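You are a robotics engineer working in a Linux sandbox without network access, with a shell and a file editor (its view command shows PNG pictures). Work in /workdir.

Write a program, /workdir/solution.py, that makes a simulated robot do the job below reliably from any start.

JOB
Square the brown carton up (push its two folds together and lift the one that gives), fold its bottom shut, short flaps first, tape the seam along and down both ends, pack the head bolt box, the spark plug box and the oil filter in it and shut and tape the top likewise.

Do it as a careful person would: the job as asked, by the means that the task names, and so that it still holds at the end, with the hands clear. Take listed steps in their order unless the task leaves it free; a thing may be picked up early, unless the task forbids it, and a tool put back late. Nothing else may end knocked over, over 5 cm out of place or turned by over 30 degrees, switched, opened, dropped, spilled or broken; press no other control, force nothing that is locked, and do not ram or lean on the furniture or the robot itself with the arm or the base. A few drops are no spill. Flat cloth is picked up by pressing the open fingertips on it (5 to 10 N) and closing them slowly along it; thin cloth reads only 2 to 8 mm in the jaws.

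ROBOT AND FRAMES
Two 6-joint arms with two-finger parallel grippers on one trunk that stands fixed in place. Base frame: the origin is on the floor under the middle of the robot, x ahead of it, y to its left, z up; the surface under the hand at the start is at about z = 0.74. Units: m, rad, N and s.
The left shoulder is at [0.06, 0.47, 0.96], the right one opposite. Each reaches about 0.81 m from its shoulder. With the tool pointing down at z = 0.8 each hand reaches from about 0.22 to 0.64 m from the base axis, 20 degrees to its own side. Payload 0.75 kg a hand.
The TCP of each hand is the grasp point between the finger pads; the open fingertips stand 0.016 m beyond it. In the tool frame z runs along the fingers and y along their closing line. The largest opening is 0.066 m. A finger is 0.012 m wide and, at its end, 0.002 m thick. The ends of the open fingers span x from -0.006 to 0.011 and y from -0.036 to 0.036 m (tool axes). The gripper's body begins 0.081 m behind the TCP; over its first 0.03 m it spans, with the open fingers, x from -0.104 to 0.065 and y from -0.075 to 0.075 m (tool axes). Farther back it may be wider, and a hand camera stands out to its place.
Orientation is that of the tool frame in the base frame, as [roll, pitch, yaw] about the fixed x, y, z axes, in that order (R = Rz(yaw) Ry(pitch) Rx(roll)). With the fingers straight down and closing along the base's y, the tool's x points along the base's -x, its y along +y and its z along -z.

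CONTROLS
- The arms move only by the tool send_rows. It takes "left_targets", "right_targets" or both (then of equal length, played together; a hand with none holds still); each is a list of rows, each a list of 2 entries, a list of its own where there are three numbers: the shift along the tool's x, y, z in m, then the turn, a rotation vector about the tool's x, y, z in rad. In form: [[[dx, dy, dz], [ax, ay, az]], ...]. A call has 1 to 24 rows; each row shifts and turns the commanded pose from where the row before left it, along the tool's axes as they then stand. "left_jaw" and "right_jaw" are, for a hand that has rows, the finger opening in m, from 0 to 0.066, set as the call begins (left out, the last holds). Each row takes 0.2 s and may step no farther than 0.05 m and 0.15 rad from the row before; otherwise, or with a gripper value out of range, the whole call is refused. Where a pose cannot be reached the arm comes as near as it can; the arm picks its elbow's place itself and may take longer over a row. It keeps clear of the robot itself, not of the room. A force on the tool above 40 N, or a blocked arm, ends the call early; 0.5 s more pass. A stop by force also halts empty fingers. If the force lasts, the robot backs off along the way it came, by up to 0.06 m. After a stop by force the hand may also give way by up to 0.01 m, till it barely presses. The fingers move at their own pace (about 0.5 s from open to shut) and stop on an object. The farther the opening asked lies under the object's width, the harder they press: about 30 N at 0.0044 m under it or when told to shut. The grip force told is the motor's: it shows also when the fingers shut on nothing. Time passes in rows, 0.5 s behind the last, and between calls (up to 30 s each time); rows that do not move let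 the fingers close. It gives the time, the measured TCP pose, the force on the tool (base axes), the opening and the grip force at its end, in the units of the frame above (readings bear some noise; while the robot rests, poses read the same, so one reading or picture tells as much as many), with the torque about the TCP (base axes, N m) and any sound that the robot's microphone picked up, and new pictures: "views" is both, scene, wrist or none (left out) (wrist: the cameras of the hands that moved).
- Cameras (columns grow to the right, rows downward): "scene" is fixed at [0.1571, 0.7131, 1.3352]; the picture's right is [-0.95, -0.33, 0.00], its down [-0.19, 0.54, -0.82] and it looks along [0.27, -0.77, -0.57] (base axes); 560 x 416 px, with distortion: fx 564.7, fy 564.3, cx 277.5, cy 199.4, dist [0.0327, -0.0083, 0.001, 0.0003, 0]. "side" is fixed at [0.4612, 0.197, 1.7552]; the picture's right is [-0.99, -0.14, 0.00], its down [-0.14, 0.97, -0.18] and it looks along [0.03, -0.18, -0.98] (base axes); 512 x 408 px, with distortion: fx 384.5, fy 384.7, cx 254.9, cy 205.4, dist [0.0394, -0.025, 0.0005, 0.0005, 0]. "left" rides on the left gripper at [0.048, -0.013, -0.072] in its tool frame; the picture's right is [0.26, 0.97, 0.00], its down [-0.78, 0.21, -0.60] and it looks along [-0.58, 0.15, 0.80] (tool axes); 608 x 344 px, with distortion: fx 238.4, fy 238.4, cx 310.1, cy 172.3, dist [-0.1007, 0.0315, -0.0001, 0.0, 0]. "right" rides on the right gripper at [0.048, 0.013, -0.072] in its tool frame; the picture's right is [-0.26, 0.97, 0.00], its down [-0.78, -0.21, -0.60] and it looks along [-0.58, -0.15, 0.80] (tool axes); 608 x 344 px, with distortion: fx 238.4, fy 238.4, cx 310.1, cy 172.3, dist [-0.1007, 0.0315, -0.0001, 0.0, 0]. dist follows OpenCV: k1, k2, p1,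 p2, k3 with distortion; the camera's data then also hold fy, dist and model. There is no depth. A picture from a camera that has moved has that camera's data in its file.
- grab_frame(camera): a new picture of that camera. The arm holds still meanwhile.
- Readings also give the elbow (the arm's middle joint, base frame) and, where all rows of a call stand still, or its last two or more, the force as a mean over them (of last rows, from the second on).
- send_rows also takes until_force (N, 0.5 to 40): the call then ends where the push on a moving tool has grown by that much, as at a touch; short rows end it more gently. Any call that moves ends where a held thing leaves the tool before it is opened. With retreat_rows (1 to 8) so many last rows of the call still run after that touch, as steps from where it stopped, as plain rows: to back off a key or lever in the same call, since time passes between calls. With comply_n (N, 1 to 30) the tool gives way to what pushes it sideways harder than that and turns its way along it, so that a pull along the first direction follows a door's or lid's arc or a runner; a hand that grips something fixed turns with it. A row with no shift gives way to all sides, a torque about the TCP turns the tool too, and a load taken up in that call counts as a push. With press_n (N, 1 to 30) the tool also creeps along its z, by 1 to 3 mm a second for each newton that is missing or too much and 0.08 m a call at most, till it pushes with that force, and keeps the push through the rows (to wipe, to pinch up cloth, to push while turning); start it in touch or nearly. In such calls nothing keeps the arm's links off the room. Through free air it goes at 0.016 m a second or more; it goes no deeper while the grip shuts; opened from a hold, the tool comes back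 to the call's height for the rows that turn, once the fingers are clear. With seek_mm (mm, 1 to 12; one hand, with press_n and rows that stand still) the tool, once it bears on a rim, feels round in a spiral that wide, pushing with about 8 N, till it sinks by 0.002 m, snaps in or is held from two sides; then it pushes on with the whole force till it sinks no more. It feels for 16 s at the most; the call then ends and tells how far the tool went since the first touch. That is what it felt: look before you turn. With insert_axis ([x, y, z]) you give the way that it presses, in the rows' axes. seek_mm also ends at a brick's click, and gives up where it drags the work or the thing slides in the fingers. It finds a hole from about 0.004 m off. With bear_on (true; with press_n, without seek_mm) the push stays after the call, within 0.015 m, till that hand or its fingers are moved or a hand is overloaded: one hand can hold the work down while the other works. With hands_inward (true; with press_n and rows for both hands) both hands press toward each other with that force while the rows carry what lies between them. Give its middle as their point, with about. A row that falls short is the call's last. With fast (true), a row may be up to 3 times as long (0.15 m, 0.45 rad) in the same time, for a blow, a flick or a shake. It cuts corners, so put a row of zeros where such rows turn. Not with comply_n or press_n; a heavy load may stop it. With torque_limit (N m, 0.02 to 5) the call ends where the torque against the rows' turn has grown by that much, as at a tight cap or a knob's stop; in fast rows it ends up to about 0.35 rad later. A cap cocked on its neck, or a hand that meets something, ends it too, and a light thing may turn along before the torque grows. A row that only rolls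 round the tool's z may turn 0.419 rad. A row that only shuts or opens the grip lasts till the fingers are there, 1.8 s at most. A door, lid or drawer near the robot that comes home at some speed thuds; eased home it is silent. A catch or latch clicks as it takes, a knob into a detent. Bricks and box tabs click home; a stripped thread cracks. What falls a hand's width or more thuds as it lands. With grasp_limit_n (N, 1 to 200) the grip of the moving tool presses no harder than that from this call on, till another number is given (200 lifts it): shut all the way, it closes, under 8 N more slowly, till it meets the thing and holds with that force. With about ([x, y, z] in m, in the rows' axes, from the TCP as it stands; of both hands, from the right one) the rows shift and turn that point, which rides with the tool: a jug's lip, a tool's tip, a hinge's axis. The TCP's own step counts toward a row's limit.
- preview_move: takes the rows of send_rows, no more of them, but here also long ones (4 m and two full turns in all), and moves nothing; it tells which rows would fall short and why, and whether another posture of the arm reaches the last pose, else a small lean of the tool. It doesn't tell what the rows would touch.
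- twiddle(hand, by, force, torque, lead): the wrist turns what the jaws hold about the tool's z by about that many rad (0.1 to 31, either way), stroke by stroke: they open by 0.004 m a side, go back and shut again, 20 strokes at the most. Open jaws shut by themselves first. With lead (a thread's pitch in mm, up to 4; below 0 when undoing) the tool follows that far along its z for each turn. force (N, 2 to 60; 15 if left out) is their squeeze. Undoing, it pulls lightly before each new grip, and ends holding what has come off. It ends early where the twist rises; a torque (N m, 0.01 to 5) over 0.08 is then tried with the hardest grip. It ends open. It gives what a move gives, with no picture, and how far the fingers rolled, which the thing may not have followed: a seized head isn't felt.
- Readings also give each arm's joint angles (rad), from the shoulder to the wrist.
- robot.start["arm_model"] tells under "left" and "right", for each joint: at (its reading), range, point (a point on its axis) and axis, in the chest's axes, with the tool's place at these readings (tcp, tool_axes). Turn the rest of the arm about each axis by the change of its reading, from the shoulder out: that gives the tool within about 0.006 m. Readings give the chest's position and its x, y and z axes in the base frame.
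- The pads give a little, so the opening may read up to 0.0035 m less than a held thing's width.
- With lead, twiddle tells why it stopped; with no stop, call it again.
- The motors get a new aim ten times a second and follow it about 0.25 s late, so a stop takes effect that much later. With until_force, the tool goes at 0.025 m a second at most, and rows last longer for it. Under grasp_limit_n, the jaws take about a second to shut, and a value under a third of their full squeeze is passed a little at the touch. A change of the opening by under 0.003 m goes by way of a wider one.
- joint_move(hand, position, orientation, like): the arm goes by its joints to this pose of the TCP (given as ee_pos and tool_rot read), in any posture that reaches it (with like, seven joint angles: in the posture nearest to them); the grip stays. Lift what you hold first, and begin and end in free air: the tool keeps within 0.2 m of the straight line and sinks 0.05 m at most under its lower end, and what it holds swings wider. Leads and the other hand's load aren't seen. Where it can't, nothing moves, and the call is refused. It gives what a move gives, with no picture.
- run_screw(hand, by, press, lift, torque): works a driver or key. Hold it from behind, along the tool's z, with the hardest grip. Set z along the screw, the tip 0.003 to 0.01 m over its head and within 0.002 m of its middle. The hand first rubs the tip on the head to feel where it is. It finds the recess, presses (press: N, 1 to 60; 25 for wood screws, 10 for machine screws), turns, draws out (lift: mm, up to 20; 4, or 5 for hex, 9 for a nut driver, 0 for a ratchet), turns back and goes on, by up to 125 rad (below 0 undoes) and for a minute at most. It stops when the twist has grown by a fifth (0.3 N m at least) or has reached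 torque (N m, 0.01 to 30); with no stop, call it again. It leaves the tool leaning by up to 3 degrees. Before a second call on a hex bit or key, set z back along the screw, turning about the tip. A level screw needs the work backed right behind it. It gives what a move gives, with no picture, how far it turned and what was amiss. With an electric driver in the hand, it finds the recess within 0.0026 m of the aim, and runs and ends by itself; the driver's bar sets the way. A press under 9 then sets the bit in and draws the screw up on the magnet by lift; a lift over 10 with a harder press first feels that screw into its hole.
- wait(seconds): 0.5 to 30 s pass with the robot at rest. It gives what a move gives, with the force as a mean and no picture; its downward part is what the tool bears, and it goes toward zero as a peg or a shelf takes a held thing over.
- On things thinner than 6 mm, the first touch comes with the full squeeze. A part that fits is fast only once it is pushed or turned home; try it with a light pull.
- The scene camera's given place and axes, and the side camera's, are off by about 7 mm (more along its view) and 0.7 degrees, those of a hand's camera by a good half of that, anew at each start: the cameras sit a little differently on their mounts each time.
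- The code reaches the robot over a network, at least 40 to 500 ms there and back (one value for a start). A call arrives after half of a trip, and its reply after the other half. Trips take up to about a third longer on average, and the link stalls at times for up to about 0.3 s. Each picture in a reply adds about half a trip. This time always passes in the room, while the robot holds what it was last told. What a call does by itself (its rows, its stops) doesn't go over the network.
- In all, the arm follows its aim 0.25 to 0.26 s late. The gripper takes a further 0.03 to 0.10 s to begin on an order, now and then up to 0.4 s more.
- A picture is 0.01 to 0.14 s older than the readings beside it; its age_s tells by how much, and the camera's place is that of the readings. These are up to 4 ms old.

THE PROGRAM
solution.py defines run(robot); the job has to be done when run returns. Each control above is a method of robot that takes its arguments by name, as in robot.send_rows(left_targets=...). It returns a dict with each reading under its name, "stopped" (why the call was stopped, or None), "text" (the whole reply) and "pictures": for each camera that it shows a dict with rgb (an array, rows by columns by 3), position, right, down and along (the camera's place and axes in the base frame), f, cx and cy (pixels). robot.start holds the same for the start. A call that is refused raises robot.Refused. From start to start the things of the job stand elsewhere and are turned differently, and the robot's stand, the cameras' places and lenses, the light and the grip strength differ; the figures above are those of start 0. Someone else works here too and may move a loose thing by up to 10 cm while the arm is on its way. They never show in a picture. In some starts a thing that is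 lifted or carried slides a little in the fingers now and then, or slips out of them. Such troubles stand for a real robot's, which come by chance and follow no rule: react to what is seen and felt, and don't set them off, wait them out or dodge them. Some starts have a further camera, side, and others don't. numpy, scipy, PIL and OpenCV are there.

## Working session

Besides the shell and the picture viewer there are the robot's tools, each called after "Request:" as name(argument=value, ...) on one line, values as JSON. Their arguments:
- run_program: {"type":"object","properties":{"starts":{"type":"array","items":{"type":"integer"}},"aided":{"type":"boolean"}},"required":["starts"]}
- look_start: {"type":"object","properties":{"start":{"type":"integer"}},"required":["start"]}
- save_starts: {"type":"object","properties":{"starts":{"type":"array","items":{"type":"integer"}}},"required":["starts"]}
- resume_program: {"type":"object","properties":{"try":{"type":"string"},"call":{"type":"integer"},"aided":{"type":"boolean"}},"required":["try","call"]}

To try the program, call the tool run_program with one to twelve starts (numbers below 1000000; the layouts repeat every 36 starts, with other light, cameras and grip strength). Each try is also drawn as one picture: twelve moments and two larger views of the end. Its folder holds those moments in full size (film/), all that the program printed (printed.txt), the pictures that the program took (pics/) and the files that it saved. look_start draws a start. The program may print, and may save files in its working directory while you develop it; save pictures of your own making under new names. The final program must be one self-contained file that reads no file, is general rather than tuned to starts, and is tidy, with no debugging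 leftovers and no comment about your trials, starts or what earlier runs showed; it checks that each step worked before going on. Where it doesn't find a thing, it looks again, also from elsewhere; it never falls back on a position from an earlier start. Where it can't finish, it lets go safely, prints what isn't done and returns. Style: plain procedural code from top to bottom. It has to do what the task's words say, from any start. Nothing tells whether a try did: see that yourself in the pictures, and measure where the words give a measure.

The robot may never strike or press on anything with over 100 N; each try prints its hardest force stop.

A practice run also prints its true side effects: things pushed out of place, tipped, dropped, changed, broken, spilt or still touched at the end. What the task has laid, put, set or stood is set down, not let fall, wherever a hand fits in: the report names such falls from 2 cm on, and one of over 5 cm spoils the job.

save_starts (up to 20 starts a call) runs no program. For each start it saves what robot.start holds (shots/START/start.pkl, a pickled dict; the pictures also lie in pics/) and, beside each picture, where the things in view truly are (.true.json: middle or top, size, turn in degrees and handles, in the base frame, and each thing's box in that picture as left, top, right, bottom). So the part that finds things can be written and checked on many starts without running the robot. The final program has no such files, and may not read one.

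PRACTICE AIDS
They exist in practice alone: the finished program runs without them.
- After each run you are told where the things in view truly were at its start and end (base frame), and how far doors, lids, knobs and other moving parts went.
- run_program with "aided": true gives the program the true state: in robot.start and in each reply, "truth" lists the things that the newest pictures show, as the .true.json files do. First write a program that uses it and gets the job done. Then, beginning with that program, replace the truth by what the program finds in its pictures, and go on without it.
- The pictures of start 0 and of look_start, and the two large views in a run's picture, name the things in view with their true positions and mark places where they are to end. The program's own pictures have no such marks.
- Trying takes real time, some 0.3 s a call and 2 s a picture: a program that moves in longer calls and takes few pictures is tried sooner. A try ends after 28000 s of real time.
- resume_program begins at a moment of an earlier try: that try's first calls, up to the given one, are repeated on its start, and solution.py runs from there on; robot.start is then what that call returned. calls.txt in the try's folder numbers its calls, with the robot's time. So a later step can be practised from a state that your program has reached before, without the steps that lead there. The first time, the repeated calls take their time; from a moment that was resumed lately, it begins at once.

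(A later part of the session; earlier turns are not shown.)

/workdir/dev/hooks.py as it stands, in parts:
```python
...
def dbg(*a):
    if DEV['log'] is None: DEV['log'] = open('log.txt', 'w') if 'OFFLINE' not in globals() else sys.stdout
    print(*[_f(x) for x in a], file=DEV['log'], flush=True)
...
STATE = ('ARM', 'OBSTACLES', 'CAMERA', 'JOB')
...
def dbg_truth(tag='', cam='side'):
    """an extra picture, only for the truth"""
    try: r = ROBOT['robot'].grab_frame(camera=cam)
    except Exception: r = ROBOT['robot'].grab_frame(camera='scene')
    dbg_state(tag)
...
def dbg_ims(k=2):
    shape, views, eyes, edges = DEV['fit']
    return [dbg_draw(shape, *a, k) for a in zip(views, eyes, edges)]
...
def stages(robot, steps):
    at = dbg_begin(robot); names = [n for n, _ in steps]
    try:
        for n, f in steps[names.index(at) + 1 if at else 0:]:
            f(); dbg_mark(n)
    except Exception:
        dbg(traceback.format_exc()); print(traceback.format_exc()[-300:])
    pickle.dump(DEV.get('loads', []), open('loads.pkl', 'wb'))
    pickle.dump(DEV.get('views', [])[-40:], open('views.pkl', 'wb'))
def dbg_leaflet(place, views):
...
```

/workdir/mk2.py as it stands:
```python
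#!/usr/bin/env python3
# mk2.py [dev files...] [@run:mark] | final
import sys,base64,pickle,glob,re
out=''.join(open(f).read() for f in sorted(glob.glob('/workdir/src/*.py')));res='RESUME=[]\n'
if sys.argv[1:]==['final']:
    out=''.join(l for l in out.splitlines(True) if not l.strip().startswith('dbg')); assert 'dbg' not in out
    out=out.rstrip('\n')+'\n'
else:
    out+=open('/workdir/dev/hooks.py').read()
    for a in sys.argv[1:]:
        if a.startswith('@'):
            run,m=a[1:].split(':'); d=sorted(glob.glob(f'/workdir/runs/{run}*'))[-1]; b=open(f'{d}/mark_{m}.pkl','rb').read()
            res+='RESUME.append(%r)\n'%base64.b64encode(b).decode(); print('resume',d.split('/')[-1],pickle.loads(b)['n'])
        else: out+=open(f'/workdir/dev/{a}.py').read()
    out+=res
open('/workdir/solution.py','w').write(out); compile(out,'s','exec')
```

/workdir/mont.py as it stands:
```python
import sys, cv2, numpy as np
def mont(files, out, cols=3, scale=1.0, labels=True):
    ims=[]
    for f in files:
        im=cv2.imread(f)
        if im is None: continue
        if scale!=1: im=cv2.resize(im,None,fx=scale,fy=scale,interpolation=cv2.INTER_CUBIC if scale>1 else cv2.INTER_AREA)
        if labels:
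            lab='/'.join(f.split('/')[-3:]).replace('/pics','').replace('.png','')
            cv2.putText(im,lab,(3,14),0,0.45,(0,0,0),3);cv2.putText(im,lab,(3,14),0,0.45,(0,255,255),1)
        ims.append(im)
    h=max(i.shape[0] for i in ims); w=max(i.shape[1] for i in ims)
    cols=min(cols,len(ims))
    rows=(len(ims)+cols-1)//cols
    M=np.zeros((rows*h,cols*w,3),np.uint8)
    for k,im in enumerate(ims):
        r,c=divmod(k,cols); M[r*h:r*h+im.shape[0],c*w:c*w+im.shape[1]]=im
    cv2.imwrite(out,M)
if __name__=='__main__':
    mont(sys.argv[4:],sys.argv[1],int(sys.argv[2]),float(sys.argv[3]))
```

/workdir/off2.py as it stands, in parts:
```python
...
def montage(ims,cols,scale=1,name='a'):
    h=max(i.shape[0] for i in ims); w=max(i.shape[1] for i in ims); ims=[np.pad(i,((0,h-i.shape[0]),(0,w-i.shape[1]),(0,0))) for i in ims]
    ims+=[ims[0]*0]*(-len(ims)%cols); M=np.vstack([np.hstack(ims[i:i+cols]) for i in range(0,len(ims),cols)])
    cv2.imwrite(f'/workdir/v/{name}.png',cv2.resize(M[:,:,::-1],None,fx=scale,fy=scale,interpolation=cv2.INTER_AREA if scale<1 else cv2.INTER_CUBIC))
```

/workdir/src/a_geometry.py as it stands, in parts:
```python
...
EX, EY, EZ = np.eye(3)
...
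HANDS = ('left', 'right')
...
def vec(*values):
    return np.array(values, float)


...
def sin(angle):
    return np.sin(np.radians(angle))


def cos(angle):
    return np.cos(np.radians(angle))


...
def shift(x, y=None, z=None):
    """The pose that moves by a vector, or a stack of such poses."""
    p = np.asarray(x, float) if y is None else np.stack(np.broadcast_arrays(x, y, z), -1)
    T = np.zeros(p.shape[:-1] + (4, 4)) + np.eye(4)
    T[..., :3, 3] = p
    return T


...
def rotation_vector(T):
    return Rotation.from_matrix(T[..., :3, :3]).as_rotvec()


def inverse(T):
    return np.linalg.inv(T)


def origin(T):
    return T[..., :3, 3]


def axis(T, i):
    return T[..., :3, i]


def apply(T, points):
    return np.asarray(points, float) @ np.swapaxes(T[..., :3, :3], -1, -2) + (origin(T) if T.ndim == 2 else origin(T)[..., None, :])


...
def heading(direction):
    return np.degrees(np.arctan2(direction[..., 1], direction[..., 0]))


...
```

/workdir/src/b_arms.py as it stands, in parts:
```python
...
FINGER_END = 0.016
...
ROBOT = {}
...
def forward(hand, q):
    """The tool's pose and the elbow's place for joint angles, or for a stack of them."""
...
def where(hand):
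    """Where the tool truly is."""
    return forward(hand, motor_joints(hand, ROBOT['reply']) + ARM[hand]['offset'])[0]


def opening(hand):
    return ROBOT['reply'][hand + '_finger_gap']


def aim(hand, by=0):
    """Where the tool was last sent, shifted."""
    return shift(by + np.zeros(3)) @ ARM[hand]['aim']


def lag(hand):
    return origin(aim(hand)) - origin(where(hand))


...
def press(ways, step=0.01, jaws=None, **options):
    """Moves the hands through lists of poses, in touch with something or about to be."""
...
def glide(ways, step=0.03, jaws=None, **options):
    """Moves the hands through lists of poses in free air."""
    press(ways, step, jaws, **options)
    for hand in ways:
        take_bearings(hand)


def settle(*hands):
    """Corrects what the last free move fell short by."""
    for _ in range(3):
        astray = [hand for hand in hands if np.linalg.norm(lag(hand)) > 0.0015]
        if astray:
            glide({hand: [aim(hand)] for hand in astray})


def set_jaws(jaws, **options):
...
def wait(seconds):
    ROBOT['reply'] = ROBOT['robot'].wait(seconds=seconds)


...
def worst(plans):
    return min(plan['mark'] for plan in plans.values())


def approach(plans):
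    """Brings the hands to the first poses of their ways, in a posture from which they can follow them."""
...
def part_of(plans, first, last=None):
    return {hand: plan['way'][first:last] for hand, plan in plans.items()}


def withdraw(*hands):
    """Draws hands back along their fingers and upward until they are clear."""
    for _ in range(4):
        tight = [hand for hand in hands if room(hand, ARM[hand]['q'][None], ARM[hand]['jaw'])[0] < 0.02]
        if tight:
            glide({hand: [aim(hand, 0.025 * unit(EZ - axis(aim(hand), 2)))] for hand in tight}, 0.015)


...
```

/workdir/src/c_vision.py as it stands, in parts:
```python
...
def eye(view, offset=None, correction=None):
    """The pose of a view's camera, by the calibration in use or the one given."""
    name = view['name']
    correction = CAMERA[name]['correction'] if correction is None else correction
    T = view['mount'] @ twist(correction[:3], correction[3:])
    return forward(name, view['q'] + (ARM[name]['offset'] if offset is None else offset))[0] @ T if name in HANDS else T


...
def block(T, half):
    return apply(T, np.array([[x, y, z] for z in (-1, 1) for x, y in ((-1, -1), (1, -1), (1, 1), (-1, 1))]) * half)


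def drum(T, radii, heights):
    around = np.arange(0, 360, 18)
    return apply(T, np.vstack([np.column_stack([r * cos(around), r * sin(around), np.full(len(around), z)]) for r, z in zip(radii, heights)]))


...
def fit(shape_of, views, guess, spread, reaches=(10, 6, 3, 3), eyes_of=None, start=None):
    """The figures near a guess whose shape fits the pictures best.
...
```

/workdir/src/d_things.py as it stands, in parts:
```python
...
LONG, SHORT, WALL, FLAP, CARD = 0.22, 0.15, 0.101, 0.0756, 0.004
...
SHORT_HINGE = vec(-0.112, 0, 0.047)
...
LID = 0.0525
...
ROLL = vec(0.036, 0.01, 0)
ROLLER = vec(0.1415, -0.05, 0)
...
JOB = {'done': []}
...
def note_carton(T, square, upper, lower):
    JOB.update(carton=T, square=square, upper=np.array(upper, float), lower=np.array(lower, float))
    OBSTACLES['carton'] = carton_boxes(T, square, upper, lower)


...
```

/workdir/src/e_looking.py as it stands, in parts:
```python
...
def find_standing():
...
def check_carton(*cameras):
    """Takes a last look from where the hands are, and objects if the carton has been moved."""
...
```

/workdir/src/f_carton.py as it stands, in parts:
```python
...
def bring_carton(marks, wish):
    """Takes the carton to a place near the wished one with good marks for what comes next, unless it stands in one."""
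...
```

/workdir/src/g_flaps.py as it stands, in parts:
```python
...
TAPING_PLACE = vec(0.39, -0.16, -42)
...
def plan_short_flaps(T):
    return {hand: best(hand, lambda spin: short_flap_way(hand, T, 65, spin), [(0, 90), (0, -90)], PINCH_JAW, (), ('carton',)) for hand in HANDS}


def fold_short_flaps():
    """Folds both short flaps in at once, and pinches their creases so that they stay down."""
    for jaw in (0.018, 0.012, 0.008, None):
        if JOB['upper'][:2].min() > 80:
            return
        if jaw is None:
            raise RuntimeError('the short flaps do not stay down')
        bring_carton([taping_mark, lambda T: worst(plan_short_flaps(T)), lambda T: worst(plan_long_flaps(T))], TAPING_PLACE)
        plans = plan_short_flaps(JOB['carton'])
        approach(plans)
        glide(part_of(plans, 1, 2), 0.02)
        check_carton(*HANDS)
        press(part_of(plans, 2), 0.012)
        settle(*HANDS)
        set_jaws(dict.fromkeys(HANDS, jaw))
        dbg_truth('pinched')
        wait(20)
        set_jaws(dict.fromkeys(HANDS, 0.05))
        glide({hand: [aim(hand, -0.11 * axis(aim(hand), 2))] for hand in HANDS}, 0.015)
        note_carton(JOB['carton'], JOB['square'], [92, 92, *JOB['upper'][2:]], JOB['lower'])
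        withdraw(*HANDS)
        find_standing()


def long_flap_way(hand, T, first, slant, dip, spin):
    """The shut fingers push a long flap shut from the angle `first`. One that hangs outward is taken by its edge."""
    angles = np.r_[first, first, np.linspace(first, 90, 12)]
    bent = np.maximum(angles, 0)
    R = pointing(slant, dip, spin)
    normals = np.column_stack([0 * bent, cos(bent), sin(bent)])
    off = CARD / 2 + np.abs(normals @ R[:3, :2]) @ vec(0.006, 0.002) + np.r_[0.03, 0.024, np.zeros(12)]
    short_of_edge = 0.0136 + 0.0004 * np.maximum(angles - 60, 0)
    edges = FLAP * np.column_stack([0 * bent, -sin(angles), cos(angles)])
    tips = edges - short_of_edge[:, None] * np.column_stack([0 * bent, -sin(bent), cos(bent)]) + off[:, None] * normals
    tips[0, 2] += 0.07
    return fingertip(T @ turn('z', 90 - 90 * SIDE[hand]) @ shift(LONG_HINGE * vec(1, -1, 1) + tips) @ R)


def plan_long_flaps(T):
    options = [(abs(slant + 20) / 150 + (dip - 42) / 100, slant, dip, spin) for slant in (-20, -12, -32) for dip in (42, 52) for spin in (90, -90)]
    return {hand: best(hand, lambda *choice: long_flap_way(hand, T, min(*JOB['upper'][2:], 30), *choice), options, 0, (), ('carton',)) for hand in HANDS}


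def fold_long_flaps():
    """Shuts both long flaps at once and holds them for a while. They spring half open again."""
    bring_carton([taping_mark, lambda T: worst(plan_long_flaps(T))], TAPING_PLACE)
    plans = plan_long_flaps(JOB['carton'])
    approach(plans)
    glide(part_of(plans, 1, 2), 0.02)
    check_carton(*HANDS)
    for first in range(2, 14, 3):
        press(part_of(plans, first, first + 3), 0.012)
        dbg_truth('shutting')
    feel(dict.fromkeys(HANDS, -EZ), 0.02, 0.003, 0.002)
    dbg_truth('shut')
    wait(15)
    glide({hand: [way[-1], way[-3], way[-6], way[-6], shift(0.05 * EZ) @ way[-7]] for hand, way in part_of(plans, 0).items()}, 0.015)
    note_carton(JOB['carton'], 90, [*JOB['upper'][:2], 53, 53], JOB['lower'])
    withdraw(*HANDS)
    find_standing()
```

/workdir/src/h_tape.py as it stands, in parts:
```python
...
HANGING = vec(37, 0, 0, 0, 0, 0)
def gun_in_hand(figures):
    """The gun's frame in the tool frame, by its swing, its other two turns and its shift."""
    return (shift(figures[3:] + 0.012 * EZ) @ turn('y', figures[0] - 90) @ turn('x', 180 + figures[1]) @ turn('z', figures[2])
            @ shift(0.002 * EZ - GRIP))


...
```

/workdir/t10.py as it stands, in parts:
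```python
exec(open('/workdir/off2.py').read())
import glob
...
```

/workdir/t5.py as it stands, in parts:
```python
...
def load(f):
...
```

```bash
cd /workdir; python3 - <<'E'
p='src/g_flaps.py'; s=open(p).read()
a=s.index('def fold_short_flaps'); b=s.index('def long_flap_way')
s=s[:a]+'''def pinched_angle(hand):
    """How far a short flap is bent, by the inner fingertip's depth and its distance from the one outside the wall."""
    depth = (origin(JOB['carton']) + SHORT_HINGE - apply(where(hand), FINGER_END * EZ))[2] - opening(hand) / 2 * cos(65)
    return 97 + heading(vec(opening(hand) * sin(65) - CARD / 2, depth))


def fold_short_flaps():
    """Folds both short flaps in at once, and pinches their creases. They spring back by nearly half the angle."""
    if JOB['upper'][:2].min() > 82:
        return
    bring_carton([taping_mark, lambda T: worst(plan_short_flaps(T)), lambda T: worst(plan_long_flaps(T))], TAPING_PLACE)
    plans = plan_short_flaps(JOB['carton'])
    approach(plans)
    glide(part_of(plans, 1, 2), 0.02)
    check_carton(*HANDS)
    press(part_of(plans, 2), 0.012)
    settle(*HANDS)
    for deeper in (0.003, 0.007, 0.011, 0.015):
        loose = [hand for hand in HANDS if deeper < 0.005 or pinched_angle(hand) < 154]
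        for _ in range(2 * bool(loose)):
            set_jaws(dict.fromkeys(loose, 0.012))
        if loose:
            press({hand: [shift(-deeper * EZ) @ plans[hand]['way'][-1]] for hand in loose}, 0.003)
        dbg_truth('pinched %s' % [round(pinched_angle(hand)) for hand in HANDS])
    wait(20)
    resting_angles = [0.57 * pinched_angle(hand) for hand in HANDS]
    set_jaws(dict.fromkeys(HANDS, 0.05))
    glide({hand: [aim(hand, -0.12 * axis(aim(hand), 2))] for hand in HANDS}, 0.015)
    note_carton(JOB['carton'], JOB['square'], [*resting_angles, *JOB['upper'][2:]], JOB['lower'])
    withdraw(*HANDS)
    find_standing()
    if JOB['upper'][:2].min() < 78:
        raise RuntimeError('the short flaps do not stay down')


'''+s[b:]
s=s.replace('''    for first in range(2, 14, 3):
        press(part_of(plans, first, first + 3), 0.012)
        dbg_truth('shutting')
''','''    for first, last in ((2, 4), (4, 5), (5, 6), (6, 8), (8, 11), (11, 14)):
        press(part_of(plans, first, last), 0.012)
        dbg('shutting', (lag('right') - lag('left')) @ axis(JOB['carton'], 1))
        if (lag('right') - lag('left')) @ axis(JOB['carton'], 1) > 0.022:
            glide(part_of(plans, 1, 2), 0.015)
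            note_carton(JOB['carton'], JOB['square'], [70, 70, *JOB['upper'][2:]], JOB['lower'])
            raise RuntimeError('the long flaps catch on the short ones')
''')
open(p,'w').write(s)
E
./mk2.py r1 @063_start0:stand
```

```text
resume 063_start0 126
```

Request:
resume_program(try="063_start0", call=126, aided=true)

```text
start 0: the program ran to its end; ended at 422 s after 97 calls; force stops 0; side effects: tape gun is still touched; picture: runs/068_start0/film.png
truly, at the start (base frame, m): brown carton middle [0.434, -0.055, 0.742], turned -100.0 degrees; head bolt box middle [0.543, 0.262, 0.763], turned -105.0 degrees; brown carton inside top [0.39, -0.047, 0.818], turned -100.0 degrees; spark plug box middle [0.465, 0.282, 0.761], turned -105.0 degrees; oil filter middle [0.389, 0.302, 0.775], turned -105.0 degrees; order board middle [0.46, 0.283, 0.749], turned -105.0 degrees; brown carton back bottom flap middle [0.321, -0.187, 0.751], turned to 0.0 degrees (shut 90.0, open 0.0); brown carton front bottom flap middle [0.346, -0.039, 0.742], turned to 0.0 degrees (shut 90.0, open 0.0); brown carton left bottom flap middle [0.356, -0.005, 0.748], turned to 0.0 degrees (shut 90.0, open 0.0); brown carton back wall middle [0.408, -0.202, 0.751], turned to 178.0 degrees (shut 90.0, open 0.0); brown carton left wall middle [0.44, -0.02, 0.748], turned to 2.0 degrees (shut 90.0, open 0.0); brown carton back top flap middle [0.496, -0.217, 0.751], turned to 0.0 degrees (shut 90.0, open 0.0); brown carton left top flap middle [0.524, -0.035, 0.748], turned to 0.0 degrees (shut 90.0, open 0.0); brown carton front top flap middle [0.521, -0.07, 0.742], turned to 0.0 degrees (shut 90.0, open 0.0)
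truly, at the end (base frame, m): brown carton middle [0.336, -0.207, 0.866], turned -40.0 degrees; head bolt box middle [0.543, 0.262, 0.763], turned -105.0 degrees; spark plug box middle [0.465, 0.282, 0.761], turned -105.0 degrees; oil filter middle [0.389, 0.302, 0.775], turned -105.0 degrees; red tape gun middle [0.576, -0.309, 1.011], turned 133.0 degrees; brown carton back bottom flap middle [0.42, -0.118, 0.94], turned to 53.3 degrees (shut 90.0, open 0.0); brown carton left bottom flap middle [0.331, -0.104, 0.908], turned to 97.4 degrees (shut 90.0, open 0.0); brown carton front bottom flap middle [0.356, -0.184, 0.94], turned to 53.4 degrees (shut 90.0, open 0.0); brown carton left wall middle [0.303, -0.078, 0.866], turned to 87.4 degrees (shut 90.0, open 0.0); brown carton back wall middle [0.44, -0.094, 0.866], turned to 92.6 degrees (shut 90.0, open 0.0); brown carton right bottom flap middle [0.445, -0.197, 0.91], turned to 95.3 degrees (shut 90.0, open 0.0); brown carton left top flap middle [0.303, -0.078, 0.782], turned to -0.0 degrees (shut 90.0, open 0.0); brown carton back top flap middle [0.44, -0.094, 0.778], turned to 0.4 degrees (shut 90.0, open 0.0); brown carton front top flap middle [0.336, -0.207, 0.778], turned to 0.8 degrees (shut 90.0, open 0.0); brown carton right top flap middle [0.473, -0.223, 0.782], turned to 0.0 degrees (shut 90.0, open 0.0); leaflet middle [0.766, -0.135, 0.873], turned -88.0 degrees
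truly, parts that move: brown carton back bottom flap turns from 90 (shut) to 0 (open) degrees: 0 at the start, 0 to 90.4 on the way, 53.3 at the end; brown carton front bottom flap turns from 90 (shut) to 0 (open) degrees: 0 at the start, 0 to 90.5 on the way, 53.4 at the end; brown carton left bottom flap turns from 90 (shut) to 0 (open) degrees: 0 at the start, 0 to 161.9 on the way, 97.4 at the end; brown carton back wall turns from 90 (shut) to 0 (open) degrees: 178 at the start, 88.7 to 178 on the way, 92.6 at the end; brown carton left wall turns from 90 (shut) to 0 (open) degrees: 2 at the start, 2 to 91.3 on the way, 87.4 at the end; brown carton back top flap turns from 90 (shut) to 0 (open) degrees: 0 at the start, 0 to 3.8 on the way, 0.4 at the end; brown carton left top flap turns from 90 (shut) to 0 (open) degrees: 0 at the start, 0 to 0 on the way, -0 at the end; brown carton front top flap turns from 90 (shut) to 0 (open) degrees: 0 at the start, -2 to 1.1 on the way, 0.8 at the end
```

```bash
cd /workdir; d=$(ls -d runs/* | tail -1); echo $d; awk '/CHECK/{n++} n>=2' $d/log.txt | cut -c1-190
```

```text
runs/068_start0
CHECK [ 0.652 -3.48   1.068] share 0.6869
  .158 t316 l [ 0.308 -0.085  0.918] e[ 3 -3 10] r[-1 -1  0] F[ 2 -5  8] g60.8 r [ 0.474 -0.228  0.913] e[-2  5  5] r[1 0 0] F[2 3 8] g60.8
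  .159 t317 l [ 0.308 -0.084  0.915] e[ 3 -3  8] r[-1 -1  0] F[ 4 -6  8] g60.8 r [ 0.473 -0.228  0.912] e[-3  5  4] r[1 0 0] F[2 3 8] g60.8
  .160 t317 l [ 0.306 -0.082  0.909] e[ 0 -1  1] r[0 0 0] F[ 4 -5  6] g60.8 r [ 0.475 -0.23   0.906] e[-1  2 -2] r[0 0 0] F[-4  2  6] g60.8
  .161 t318 r [ 0.476 -0.233  0.908] e[ 0 -1  0] r[0 0 0] F[-5  2  0] g60.8
  .162 t320 l [ 0.306 -0.079  0.905] e[ 0  2 -4] r[1 1 0] F[0 2 0] g14.3 r [ 0.475 -0.232  0.907] e[0 1 0] r[0 0 0] F[4 1 1] g14.3 stopped in row 3 (left hand): the held thing left the tool;
  .163 t321 l [ 0.305 -0.079  0.905] e[0 0 0] r[0 0 0] F[-1  2  1] g13.0 r [ 0.476 -0.233  0.907] e[ 0 -1  0] r[0 0 0] F[-1 -1  0] g13.0
  .164 t322 l [ 0.305 -0.08   0.904] e[ 0  1 -1] r[0 0 0] F[  7 -16   2] g13.0 r [ 0.477 -0.234  0.906] e[ 1 -1  1] r[0 0 0] F[ 8  3 14] g12.7
## pinched [162, 160] (0.336 -0.213 0.866) -41 90 bB=0 bT=1 bw=90 fB=0 fT=0 lB=161 lT=0 lw=89 rB=158 rT=0 rw=89
## pinched [162, 160] (0.336 -0.213 0.866) -41 90 bB=0 bT=1 bw=90 fB=0 fT=0 lB=161 lT=0 lw=89 rB=158 rT=0 rw=89
## pinched [162, 160] (0.336 -0.212 0.866) -41 90 bB=0 bT=1 bw=90 fB=0 fT=0 lB=161 lT=0 lw=89 rB=158 rT=0 rw=89
## pinched [162, 160] (0.336 -0.213 0.866) -41 90 bB=0 bT=1 bw=90 fB=0 fT=0 lB=161 lT=0 lw=89 rB=159 rT=0 rw=89
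  .170 t345 l [ 0.305 -0.08   0.906] e[-1  1  1] r[0 0 0] F[ 1 -2 -3] g50.2 r [ 0.477 -0.234  0.906] e[ 1 -1  1] r[ 1  0 -1] F[-2 -1  0] g50.2
  .171 t347 l [ 0.266 -0.048  1.012] e[-1 -1 -1] r[0 0 0] F[ 1 -3 -4] g49.9 r [ 0.515 -0.268  1.009] e[ 2 -2 -5] r[0 1 0] F[-20  -5  -6] g50.2
  .172 t349 l [0.35  0.002 1.07 ] e[0 2 1] r[0 0 0] F[ 0  1 -6] g66.0
  .174 t351 r [ 0.402 -0.262  1.109] e[-2  0  3] r[0 0 0] F[16  6  7] g66.0
CARTON [  0.389  -0.158 -41.134  89.832  93.499  92.144  -0.15   -0.69 ] doubt [0.2 0.3 0.1 0.2 1.6 1.6 0.4 0.3] share 0.9572 fits 1
##  (0.335 -0.211 0.866) -41 90 bB=0 bT=1 bw=90 fB=0 fT=0 lB=97 lT=0 lw=89 rB=95 rT=0 rw=89
MARK shorts 176 real 104 s cpu 3
approach {left:(1 (-20 42 90)) right:(1 (-20 42 90))}
  .177 t354 r [ 0.319 -0.258  1.06 ] e[ 0 -2  1] r[0 0 0] F[11  2  2] g0.0
  .178 t357 l [ 0.462 -0.062  1.055] e[ 2 -1 -4] r[0 0 0] F[-2  2  1] g0.0
  .179 t359 l [ 0.455 -0.064  0.988] e[-1  1 -1] r[0 0 0] F[ 2 -2  5] g0.0 r [ 0.322 -0.251  0.99 ] e[0 1 1] r[0 0 0] F[ 1 -1  4] g0.0
CHECK [ 0.127  0.634 -0.266] share 0.7605
  .183 t360 l [ 0.438 -0.088  0.989] e[ 4  2 -1] r[0 0 0] F[-8 15 -3] g0.0 r [ 0.344 -0.226  0.988] e[-1  0 -2] r[0 0 0] F[-10  -4  -2] g0.0
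shutting 0.004768
  .184 t361 l [ 0.437 -0.09   0.989] e[9 7 0] r[0 0 1] F[-6 17 -2] g0.0 r [ 0.35  -0.22   0.987] e[-1  0 -2] r[0 0 0] F[-12  -8  -1] g0.0
shutting 0.01194
  .185 t362 l [ 0.436 -0.095  0.988] e[14  9  1] r[0 0 1] F[-5 17 -2] g0.0 r [ 0.355 -0.214  0.985] e[-2 -1 -1] r[-1  0  0] F[-14 -10   1] g0.0
shutting 0.01793
  .186 t363 l [ 0.428 -0.107  0.985] e[17 10  6] r[ 0 -1  1] F[-3 17  2] g0.0 r [ 0.366 -0.202  0.979] e[-2 -2  0] r[0 0 0] F[-13  -9   3] g0.0
shutting 0.02051
  .187 t364 l [ 0.409 -0.126  0.967] e[9 4 9] r[-1 -1  1] F[ 5 -2  8] g0.0 r [ 0.378 -0.187  0.959] e[0 0 2] r[0 0 0] F[-10  -7   4] g0.0
shutting 0.008699
  .188 t365 l [ 0.405 -0.128  0.941] e[ 4  0 11] r[-1 -1  0] F[ 2 -4  9] g0.0 r [ 0.379 -0.186  0.934] e[1 3 3] r[1 0 0] F[4 2 9] g0.0
shutting -0.0008871
  .189 t366 l [ 0.405 -0.128  0.939] e[ 4 -1 11] r[-1 -1  0] F[ 2 -3  8] g0.0 r [ 0.379 -0.187  0.931] e[1 2 3] r[1 0 0] F[4 1 9] g0.0
  .190 t367 l [ 0.405 -0.128  0.935] e[ 4 -1 11] r[-1 -1  0] F[ 3 -4  8] g0.0 r [ 0.379 -0.187  0.931] e[2 2 6] r[1 0 0] F[ 4  1 12] g0.0
  .191 t368 l [ 0.405 -0.128  0.933] e[ 4 -1 11] r[-1 -1  0] F[ 2 -3  8] g0.0
  .192 t368 l [ 0.405 -0.129  0.933] e[ 4 -1 14] r[-1 -1  0] F[ 2 -3 10] g0.0
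## shut (0.336 -0.207 0.866) -40 90 bB=90 bT=0 bw=92 fB=90 fT=0 lB=97 lT=0 lw=87 rB=95 rT=0 rw=87
  .195 t387 l [ 0.411 -0.115  1.03 ] e[0 1 1] r[0 0 0] F[-1  0 -6] g0.0 r [ 0.368 -0.2    1.026] e[ 0  0 -3] r[0 0 0] F[-1  0 -6] g0.0
  .196 t389 l [ 0.333 -0.04   1.094] e[-1 -1  1] r[0 0 0] F[  6 -16   4] g65.7
  .198 t391 r [ 0.378 -0.307  1.081] e[ 0 -1  0] r[0 0 0] F[-1  0 -6] g66.0
CARTON [  0.392  -0.155 -40.872  87.517  95.589  90.326  53.525  51.363] doubt [ 0.2  0.3  0.1  0.3 11.2 11.6  0.4  0.6] share 0.9199 fits 1
##  (0.336 -0.207 0.866) -40 90 bB=53 bT=0 bw=92 fB=53 fT=0 lB=97 lT=0 lw=87 rB=95 rT=0 rw=87
MARK longs 200 real 152 s cpu 4
  .201 t394 r [ 0.445 -0.432  0.95 ] e[ 1  1 -2] r[0 0 0] F[-11   0  -2] g66.0
THING tape gun [ 0.448 -0.399 -0.985] doubt [0.347 0.236 0.202] share 1 true ((0.447 -0.394 0.769) 0 0)
approach {right:(0.9984 (-12 0.17 1))}
  .203 t400 r [ 0.349 -0.414  0.883] e[2 0 4] r[ 0  0 -2] F[11  2 -1] g49.9
  .204 t401 r [ 0.347 -0.414  0.882] e[0 0 3] r[ 0 -1  0] F[10  2 -1] g49.9
  .205 t402 r [ 0.347 -0.415  0.824] e[ 0 -1  0] r[0 0 0] F[2 1 3] g49.9
## above (0.336 -0.207 0.866) -40 90 bB=53 bT=0 bw=92 fB=53 fT=0 lB=97 lT=0 lw=87 rB=95 rT=0 rw=87
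   gun in tool c [ 93. -43.  54.] h [ 6. -6. 55.] roller true [-222.    3. -150.] model [-281. -188. -299.] lean 90 model 33 0 0
  .207 t404 r [ 0.348 -0.414  0.779] e[1 1 0] r[0 0 0] F[3 1 4] g49.9
  .208 t405 r [ 0.347 -0.414  0.778] e[-1  0 -1] r[0 0 0] F[2 1 5] g21.7
## gripped (0.336 -0.207 0.866) -40 90 bB=53 bT=0 bw=92 fB=53 fT=0 lB=97 lT=0 lw=87 rB=95 rT=0 rw=87
   gun in tool c [ 98. -24.   9.] h [ 5. -4.  9.] roller true [-263.  -17. -150.] model [-281. -185. -345.] lean 90 model 34 -11 0
  .211 t411 r [ 0.312 -0.415  1.056] e[-2 -1 -3] r[0 0 0] F[  0   0 -10] g21.7
## lifted (0.336 -0.207 0.866) -40 90 bB=53 bT=0 bw=92 fB=53 fT=0 lB=97 lT=0 lw=87 rB=95 rT=0 rw=87
   gun in tool c [ 62. -21.  87.] h [ 7. -3. 12.] roller true [-111. -161.  -98.] model [-225. -235.  -88.] lean 8 model 25 -18 64
  .213 t417 r [ 0.527 -0.341  1.103] e[-50 -20 -14] r[-6  1 24] F[-17  -1 -11] g21.7
  .214 t419 r [ 0.579 -0.322  1.113] e[ 2 -1 -4] r[-1  1  0] F[-12  -3  -9] g21.7
  .215 t420 r [ 0.578 -0.321  1.112] e[ 1  1 -6] r[0 1 0] F[21  1  4] g21.7
  .216 t420 r [ 0.575 -0.322  1.118] e[-1  0  1] r[0 0 0] F[  0   0 -10] g21.7
  .217 t421 r [ 0.577 -0.323  1.12 ] e[ 0 -1  3] r[ 0 -1  0] F[-11  -1  -8] g21.7
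## hover (0.336 -0.207 0.866) -40 90 bB=53 bT=0 bw=92 fB=53 fT=0 lB=97 lT=0 lw=87 rB=95 rT=0 rw=87
   gun in tool c [ 58. -12.  92.] h [ 4.  4. 16.] roller true [-163.    8.  -36.] model [-168.    1.  -38.] lean -12 model -12 133 91
MARK gun 218 real 185 s cpu 5
## seen (0.336 -0.207 0.866) -40 90 bB=53 bT=0 bw=92 fB=53 fT=0 lB=97 lT=0 lw=87 rB=95 rT=0
   gun in tool c [ 58. -12.  92.] h [ 4.  4. 16.] roller true [-163.    8.  -36.] model [-168.    1.  -38.] lean -12 model -12 133 91
MARK gunviews 223 real 189 s cpu 5
```

```bash
cd /workdir; sed -i 's/axis(JOB\[.carton.\], 1) > 0.022:/axis(JOB['"'"'carton'"'"'], 1) > 0.032:/' src/g_flaps.py; grep -n "0.032:" src/g_flaps.py; cat off2.py; ls runs/068_start0/pics | tail -8; python3 mont.py v/a.png 2 1 $(ls runs/068_start0/pics/*.png | tail -5 | head -4)
```

```text
86:        if (lag('right') - lag('left')) @ axis(JOB['carton'], 1) > 0.032:
import glob,pickle,json,sys,time
OFFLINE=True; RESUME=None
for _f_ in sorted(glob.glob('/workdir/src/*.py')): exec(compile(open(_f_).read(),_f_,'exec'))
exec(open('/workdir/dev/hooks.py').read())
np.set_printoptions(suppress=True,precision=3,linewidth=220)
def montage(ims,cols,scale=1,name='a'):
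    h=max(i.shape[0] for i in ims); w=max(i.shape[1] for i in ims); ims=[np.pad(i,((0,h-i.shape[0]),(0,w-i.shape[1]),(0,0))) for i in ims]
    ims+=[ims[0]*0]*(-len(ims)%cols); M=np.vstack([np.hstack(ims[i:i+cols]) for i in range(0,len(ims),cols)])
    cv2.imwrite(f'/workdir/v/{name}.png',cv2.resize(M[:,:,::-1],None,fx=scale,fy=scale,interpolation=cv2.INTER_AREA if scale<1 else cv2.INTER_CUBIC))
257_left.json
257_left.png
258_scene.json
258_scene.png
259_right.json
259_right.png
260_side.json
260_side.png
```

View /workdir/v/a.png

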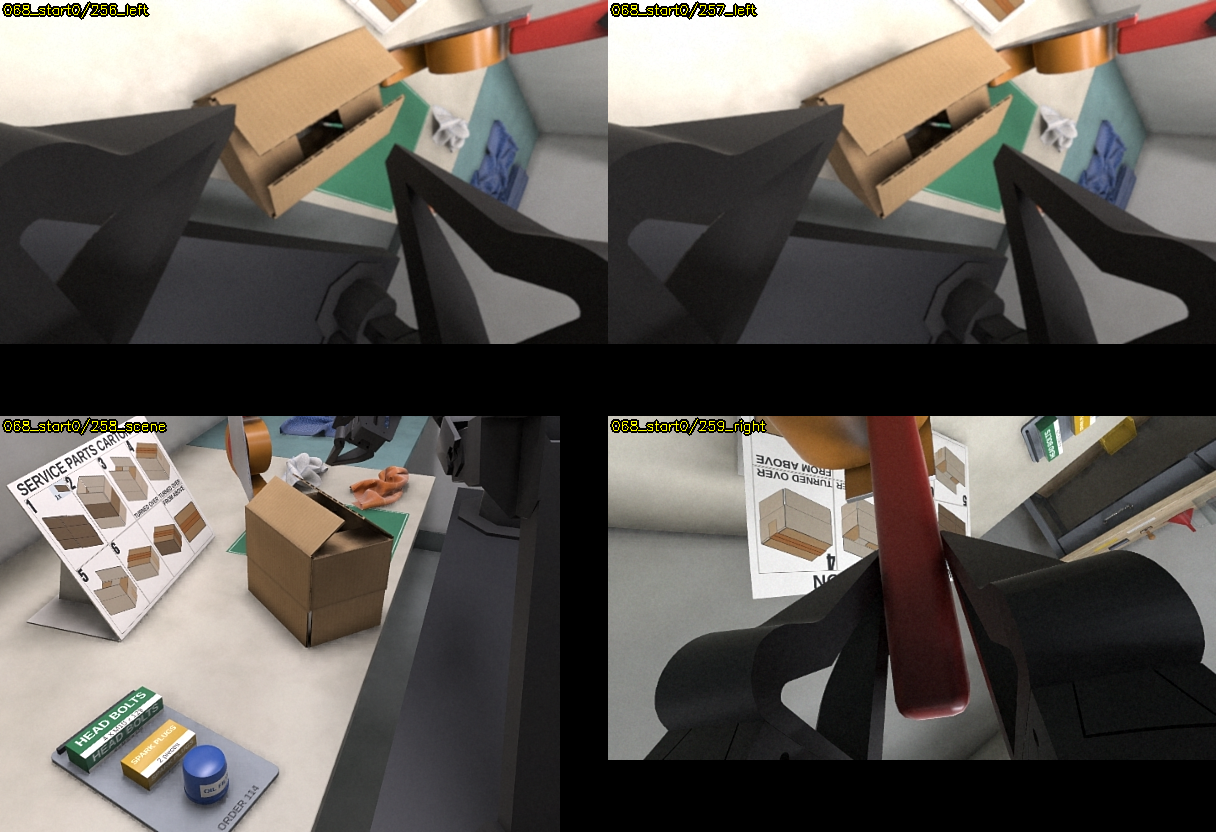

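```bash
cd /workdir; cat > g1.py <<'E'
exec(open('/workdir/off2.py').read())
d='runs/068_start0/'; st=pickle.load(open(d+'mark_gunviews.pkl','rb'))
for k in STATE: globals()[k].clear(); globals()[k].update(st[k])
ROBOT['reply']=st['reply']
V=pickle.load(open(d+'views.pkl','rb'))[-3:]
for v in V: v['colours']={}
W=where('right')
def shape(f,hw=0.0115,hh=0.014,end=-0.151):
    T=W@gun_in_hand(f[:6])
    return [('red',block(T@shift((end-0.024)/2,-0.017,0.001),vec((-0.024-end)/2,hw,hh))),('orange',drum(T@shift(ROLL),(0.052,0.052),(-0.022,0.026)))]
def rep(f):
    G=W@gun_in_hand(f[:6]); C=inverse(JOB['carton']); I=inverse(W)
    print('   c',np.round(apply(I@G,vec(0,0,0))*1000),'h',np.round(apply(I@G,vec(-0.093,-0.017,0))*1000),'roller',np.round((apply(C@G,ROLLER)*vec(-1,1,1)-LID*EZ)*1000))
sp=[10,4,4,0.006,0.002,0.008]
print('true c [58 -12 92] h [4 4 16] roller [-163 8 -36]')
for vs in (V[2:],V[1:],V[:2],V):
    f,db,sh=fit(shape,vs,HANGING,sp,(30,16,8,4,3)); print([v['name'] for v in vs],f*vec(1,1,1,1000,1000,1000),db*vec(1,1,1,1000,1000,1000),sh); rep(f)
f,db,sh=fit(lambda f:shape(f,*f[6:]),V,np.r_[HANGING,0.0115,0.014,-0.151],sp+[0.002,0.002,0.002],(30,16,8,4,3)); print(f*vec(1,1,1,*[1000]*6),sh); rep(f)
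montage(dbg_ims(1),2,1.2)
E
python3 g1.py
```

```text
true c [58 -12 92] h [4 4 16] roller [-163 8 -36]
['right'] [40.043  0.83  -1.646 -9.623 -2.899 -0.648] [0.485 0.805 0.173 0.731 0.361 0.368] 0.6417910447761194
   c [ 57. -17.  87.] h [-4. -3. 15.] roller [-165.   -4.  -30.]
['scene', 'right'] [37.587 -1.702 -0.954 -7.768 -1.659 -1.613] [0.393 0.981 0.113 0.422 0.302 0.254] 0.7192982456140351
   c [ 55. -17.  89.] h [-2. -2. 15.] roller [-167.    2.  -31.]
['left', 'scene'] [34.581 -3.488 -0.683 -3.637  0.933 -2.198] [0.497 1.53  0.951 0.614 1.859 0.54 ] 0.5984251968503937
   c [ 54. -15.  92.] h [ 2.  1. 14.] roller [-165.   10.  -33.]
['left', 'scene', 'right'] [36.22  -2.314 -0.815 -6.127 -1.216 -2.491] [0.335 1.047 0.107 0.353 0.304 0.226] 0.6015625
   c [ 54. -17.  90.] h [-0. -1. 14.] roller [-167.    6.  -31.]
[  35.591    1.627   -0.336   -2.867   -1.669   -1.007   10.511   15.81  -153.587] 0.7574626865671642
   c [ 57. -18.  91.] h [ 3. -2. 16.] roller [-168.    9.  -35.]
```

View /workdir/v/a.png

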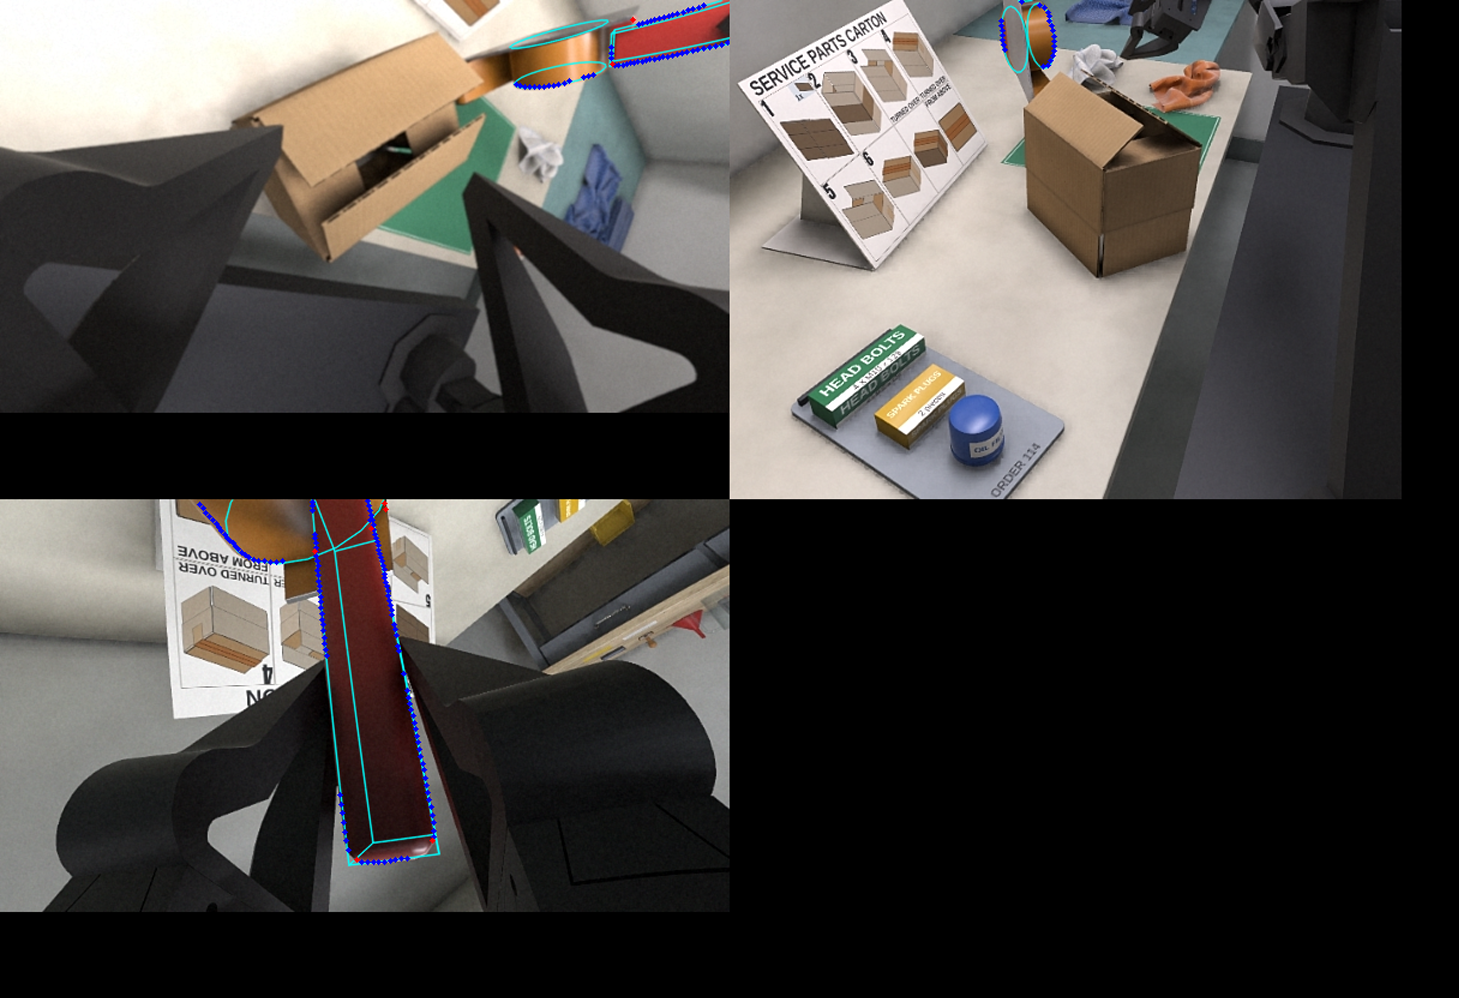

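```bash
cd /workdir; cat > k1.py <<'E'
exec(open('/workdir/off2.py').read())
X=[[] for _ in range(6)]
def jac(h,q):
    T=forward(h,np.vstack([q,q+1e-5*np.eye(6)]))[0]
    return np.hstack([(origin(T[1:])-origin(T[0])),rotation_vector(T[1:]@inverse(T[0]))])/1e-5
for f in glob.glob('runs/06*/loads.pkl'):
    L=pickle.load(open(f,'rb')); last={}
    for h,c,m,F,M,n in L:
        tau=jac(h,m)@np.r_[F,M]; e=c-m
        if h in last and n-last[h][2]<=2 and np.abs(m-last[h][3]).max()<0.25:
            for j in range(6): X[j].append((e[j]-last[h][0][j],tau[j]-last[h][1][j],h=='left'))
        last[h]=(e,tau,n,m)
for j in range(6):
    a=np.array(X[j]); 
    for s in (0,1):
        b=a[(a[:,2]==s)]; b=b[np.abs(b[:,0])>np.percentile(np.abs(b[:,0]),75)]; r=-b[:,1]/b[:,0]
        print(j,'LR'[1-s],len(b),np.percentile(r,[10,25,50,75,90]).round(1),'max dq',np.abs(b[:,0]).max().round(3))
E
python3 k1.py
```

```text
0 R 89 [ 29.1  79.1 129.  172.5 203.3] max dq 0.08
0 L 77 [-37.4  53.2 138.6 188.2 251.6] max dq 0.062
1 R 89 [ 18.9  59.5  72.6  93.5 136.1] max dq 0.133
1 L 77 [-2.4  6.7 18.3 50.8 98.4] max dq 0.204
2 R 89 [ 10.7 199.  274.5 337.5 403.1] max dq 0.067
2 L 77 [ -7.7  66.1 260.9 333.2 386.4] max dq 0.237
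3 R 89 [-36.1   0.2  29.4  62.1  93.5] max dq 0.059
3 L 77 [-21.7  -1.8  11.3  35.5  75.9] max dq 0.692
4 R 89 [-134.1  -24.2   22.5  149.6  186.5] max dq 0.127
4 L 77 [-89.  -29.8   6.3 146.  267.3] max dq 0.286
5 R 89 [-3.9 -1.4  0.5  3.6  6.5] max dq 0.143
5 L 77 [-7.4 -3.2 -1.1  0.6  6.7] max dq 0.596
```

```bash
cd /workdir; grep -h -o "heard[^|]*" runs/05*/log.txt runs/04*/log.txt | cut -c1-80 | sort | uniq -c | sort -rn | head -8; grep -E "roller a|heard" runs/049*/log.txt | sed 's/.*roller a,w,z//; s/.*heard/   heard/' | cut -c1-90 | head -40; echo; grep -E "roller a|heard" runs/052*/log.txt | sed 's/.*roller a,w,z//; s/.*heard/   heard/' | cut -c1-90 | head -40
```

```text
     15 heard: rip']
      6 heard: rip, rip, rip']
      4 heard: snap']
      4 heard: rip, rip']
 [-128.   -0.  -64.] lean -21 139.0 89
 [-127.    2.  -35.] lean -21 137.0 90
 [-129.    2.  -64.] lean -20 134.0 91
   heard: rip']
 [-129.    2.  -37.] lean -21 134.0 91
   heard: rip']
 [-87.   5.  21.] lean -28 136.0 90
 [-87.   6.  16.] lean -21 135.0 90
 [-93.   9.  12.] lean -13 132.0 91
 [-103.    9.   12.] lean -4 113.0 92
   heard: rip, rip, rip']
 [-45.   9.  12.] lean 7 -22.0 92
 [-42.   9.  12.] lean 7 -21.0 93
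   heard: rip, rip, rip']
 [ 9. 13. 12.] lean 27 -36.0 92
   heard: rip, rip, rip']
 [95. 20. 13.] lean 49 -39.0 91
   heard: rip']
 [110.  18.  12.] lean 50 -40.0 91
 [102.  17.  14.] lean 56 -40.0 90
 [95. 13. 12.] lean 60 -41.0 90
 [90. 12. 14.] lean 64 -41.0 90
   heard: rip, rip']
 [77. 25. 15.] lean 71 -40.0 91
 [69. 62. 32.] lean 79 -40.0 87
   heard: rip']

 [95. 20. 13.] lean 49 -39.0 91 Mw -2.53 Mt 0.67 Mz -2.03 left [ 5. -8. 66.]
   heard: rip']
 [161.  15. -29.] lean 44 -40.0 90 Mw 0.19 Mt 2.73 Mz -3.29 left [ 5. -8. 66.]
 [142.  13. -29.] lean 63 -40.0 89 Mw 0.54 Mt 1.78 Mz -3.94 left [ 5. -8. 66.]
 [135.   5. -29.] lean 63 -40.0 89 Mw 1.99 Mt -0.38 Mz 4.29 left [ 5. -8. 66.]
 [129.   4. -29.] lean 63 -40.0 89 Mw 2.04 Mt -0.15 Mz 3.59 left [ 5. -8. 66.]
   heard: rip']
 [129.   2. -30.] lean 62 -40.0 90 Mw 2.21 Mt -0.39 Mz 3.98 left [ 5. -8. 66.]
   heard: rip']
 [129.   5. -41.] lean 61 -40.0 90 Mw 1.04 Mt -0.17 Mz 1.12 left [ 6. -8. 66.]
 [129.   5. -51.] lean 61 -40.0 90 Mw 0.86 Mt -0.18 Mz 0.85 left [ 6. -8. 66.]
 [129.   2. -62.] lean 62 -40.0 90 Mw 0.85 Mt -0.23 Mz 0.93 left [ 6. -8. 66.]
 [129.   2. -72.] lean 62 -40.0 90 Mw 0.87 Mt -0.28 Mz 1.06 left [ 6. -8. 66.]
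 [164.  11. -76.] lean 62 -41.0 89 Mw 0.23 Mt 1.54 Mz -4.12 left [ 6. -9. 66.]
 [169.  12.   1.] lean 39 -40.0 90 Mw 1.43 Mt 0.80 Mz 0.41 left [ 6. -9. 66.]
   heard: snap']
 [144.   9.  72.] lean 19 -37.0 91 Mw 0.99 Mt 1.21 Mz 0.08 left [ 6. -9. 66.]
 [143.   9.  74.] lean 19 -36.0 91 Mw 1.11 Mt 0.58 Mz 0.52 left [ 1. -2.  5.]
```

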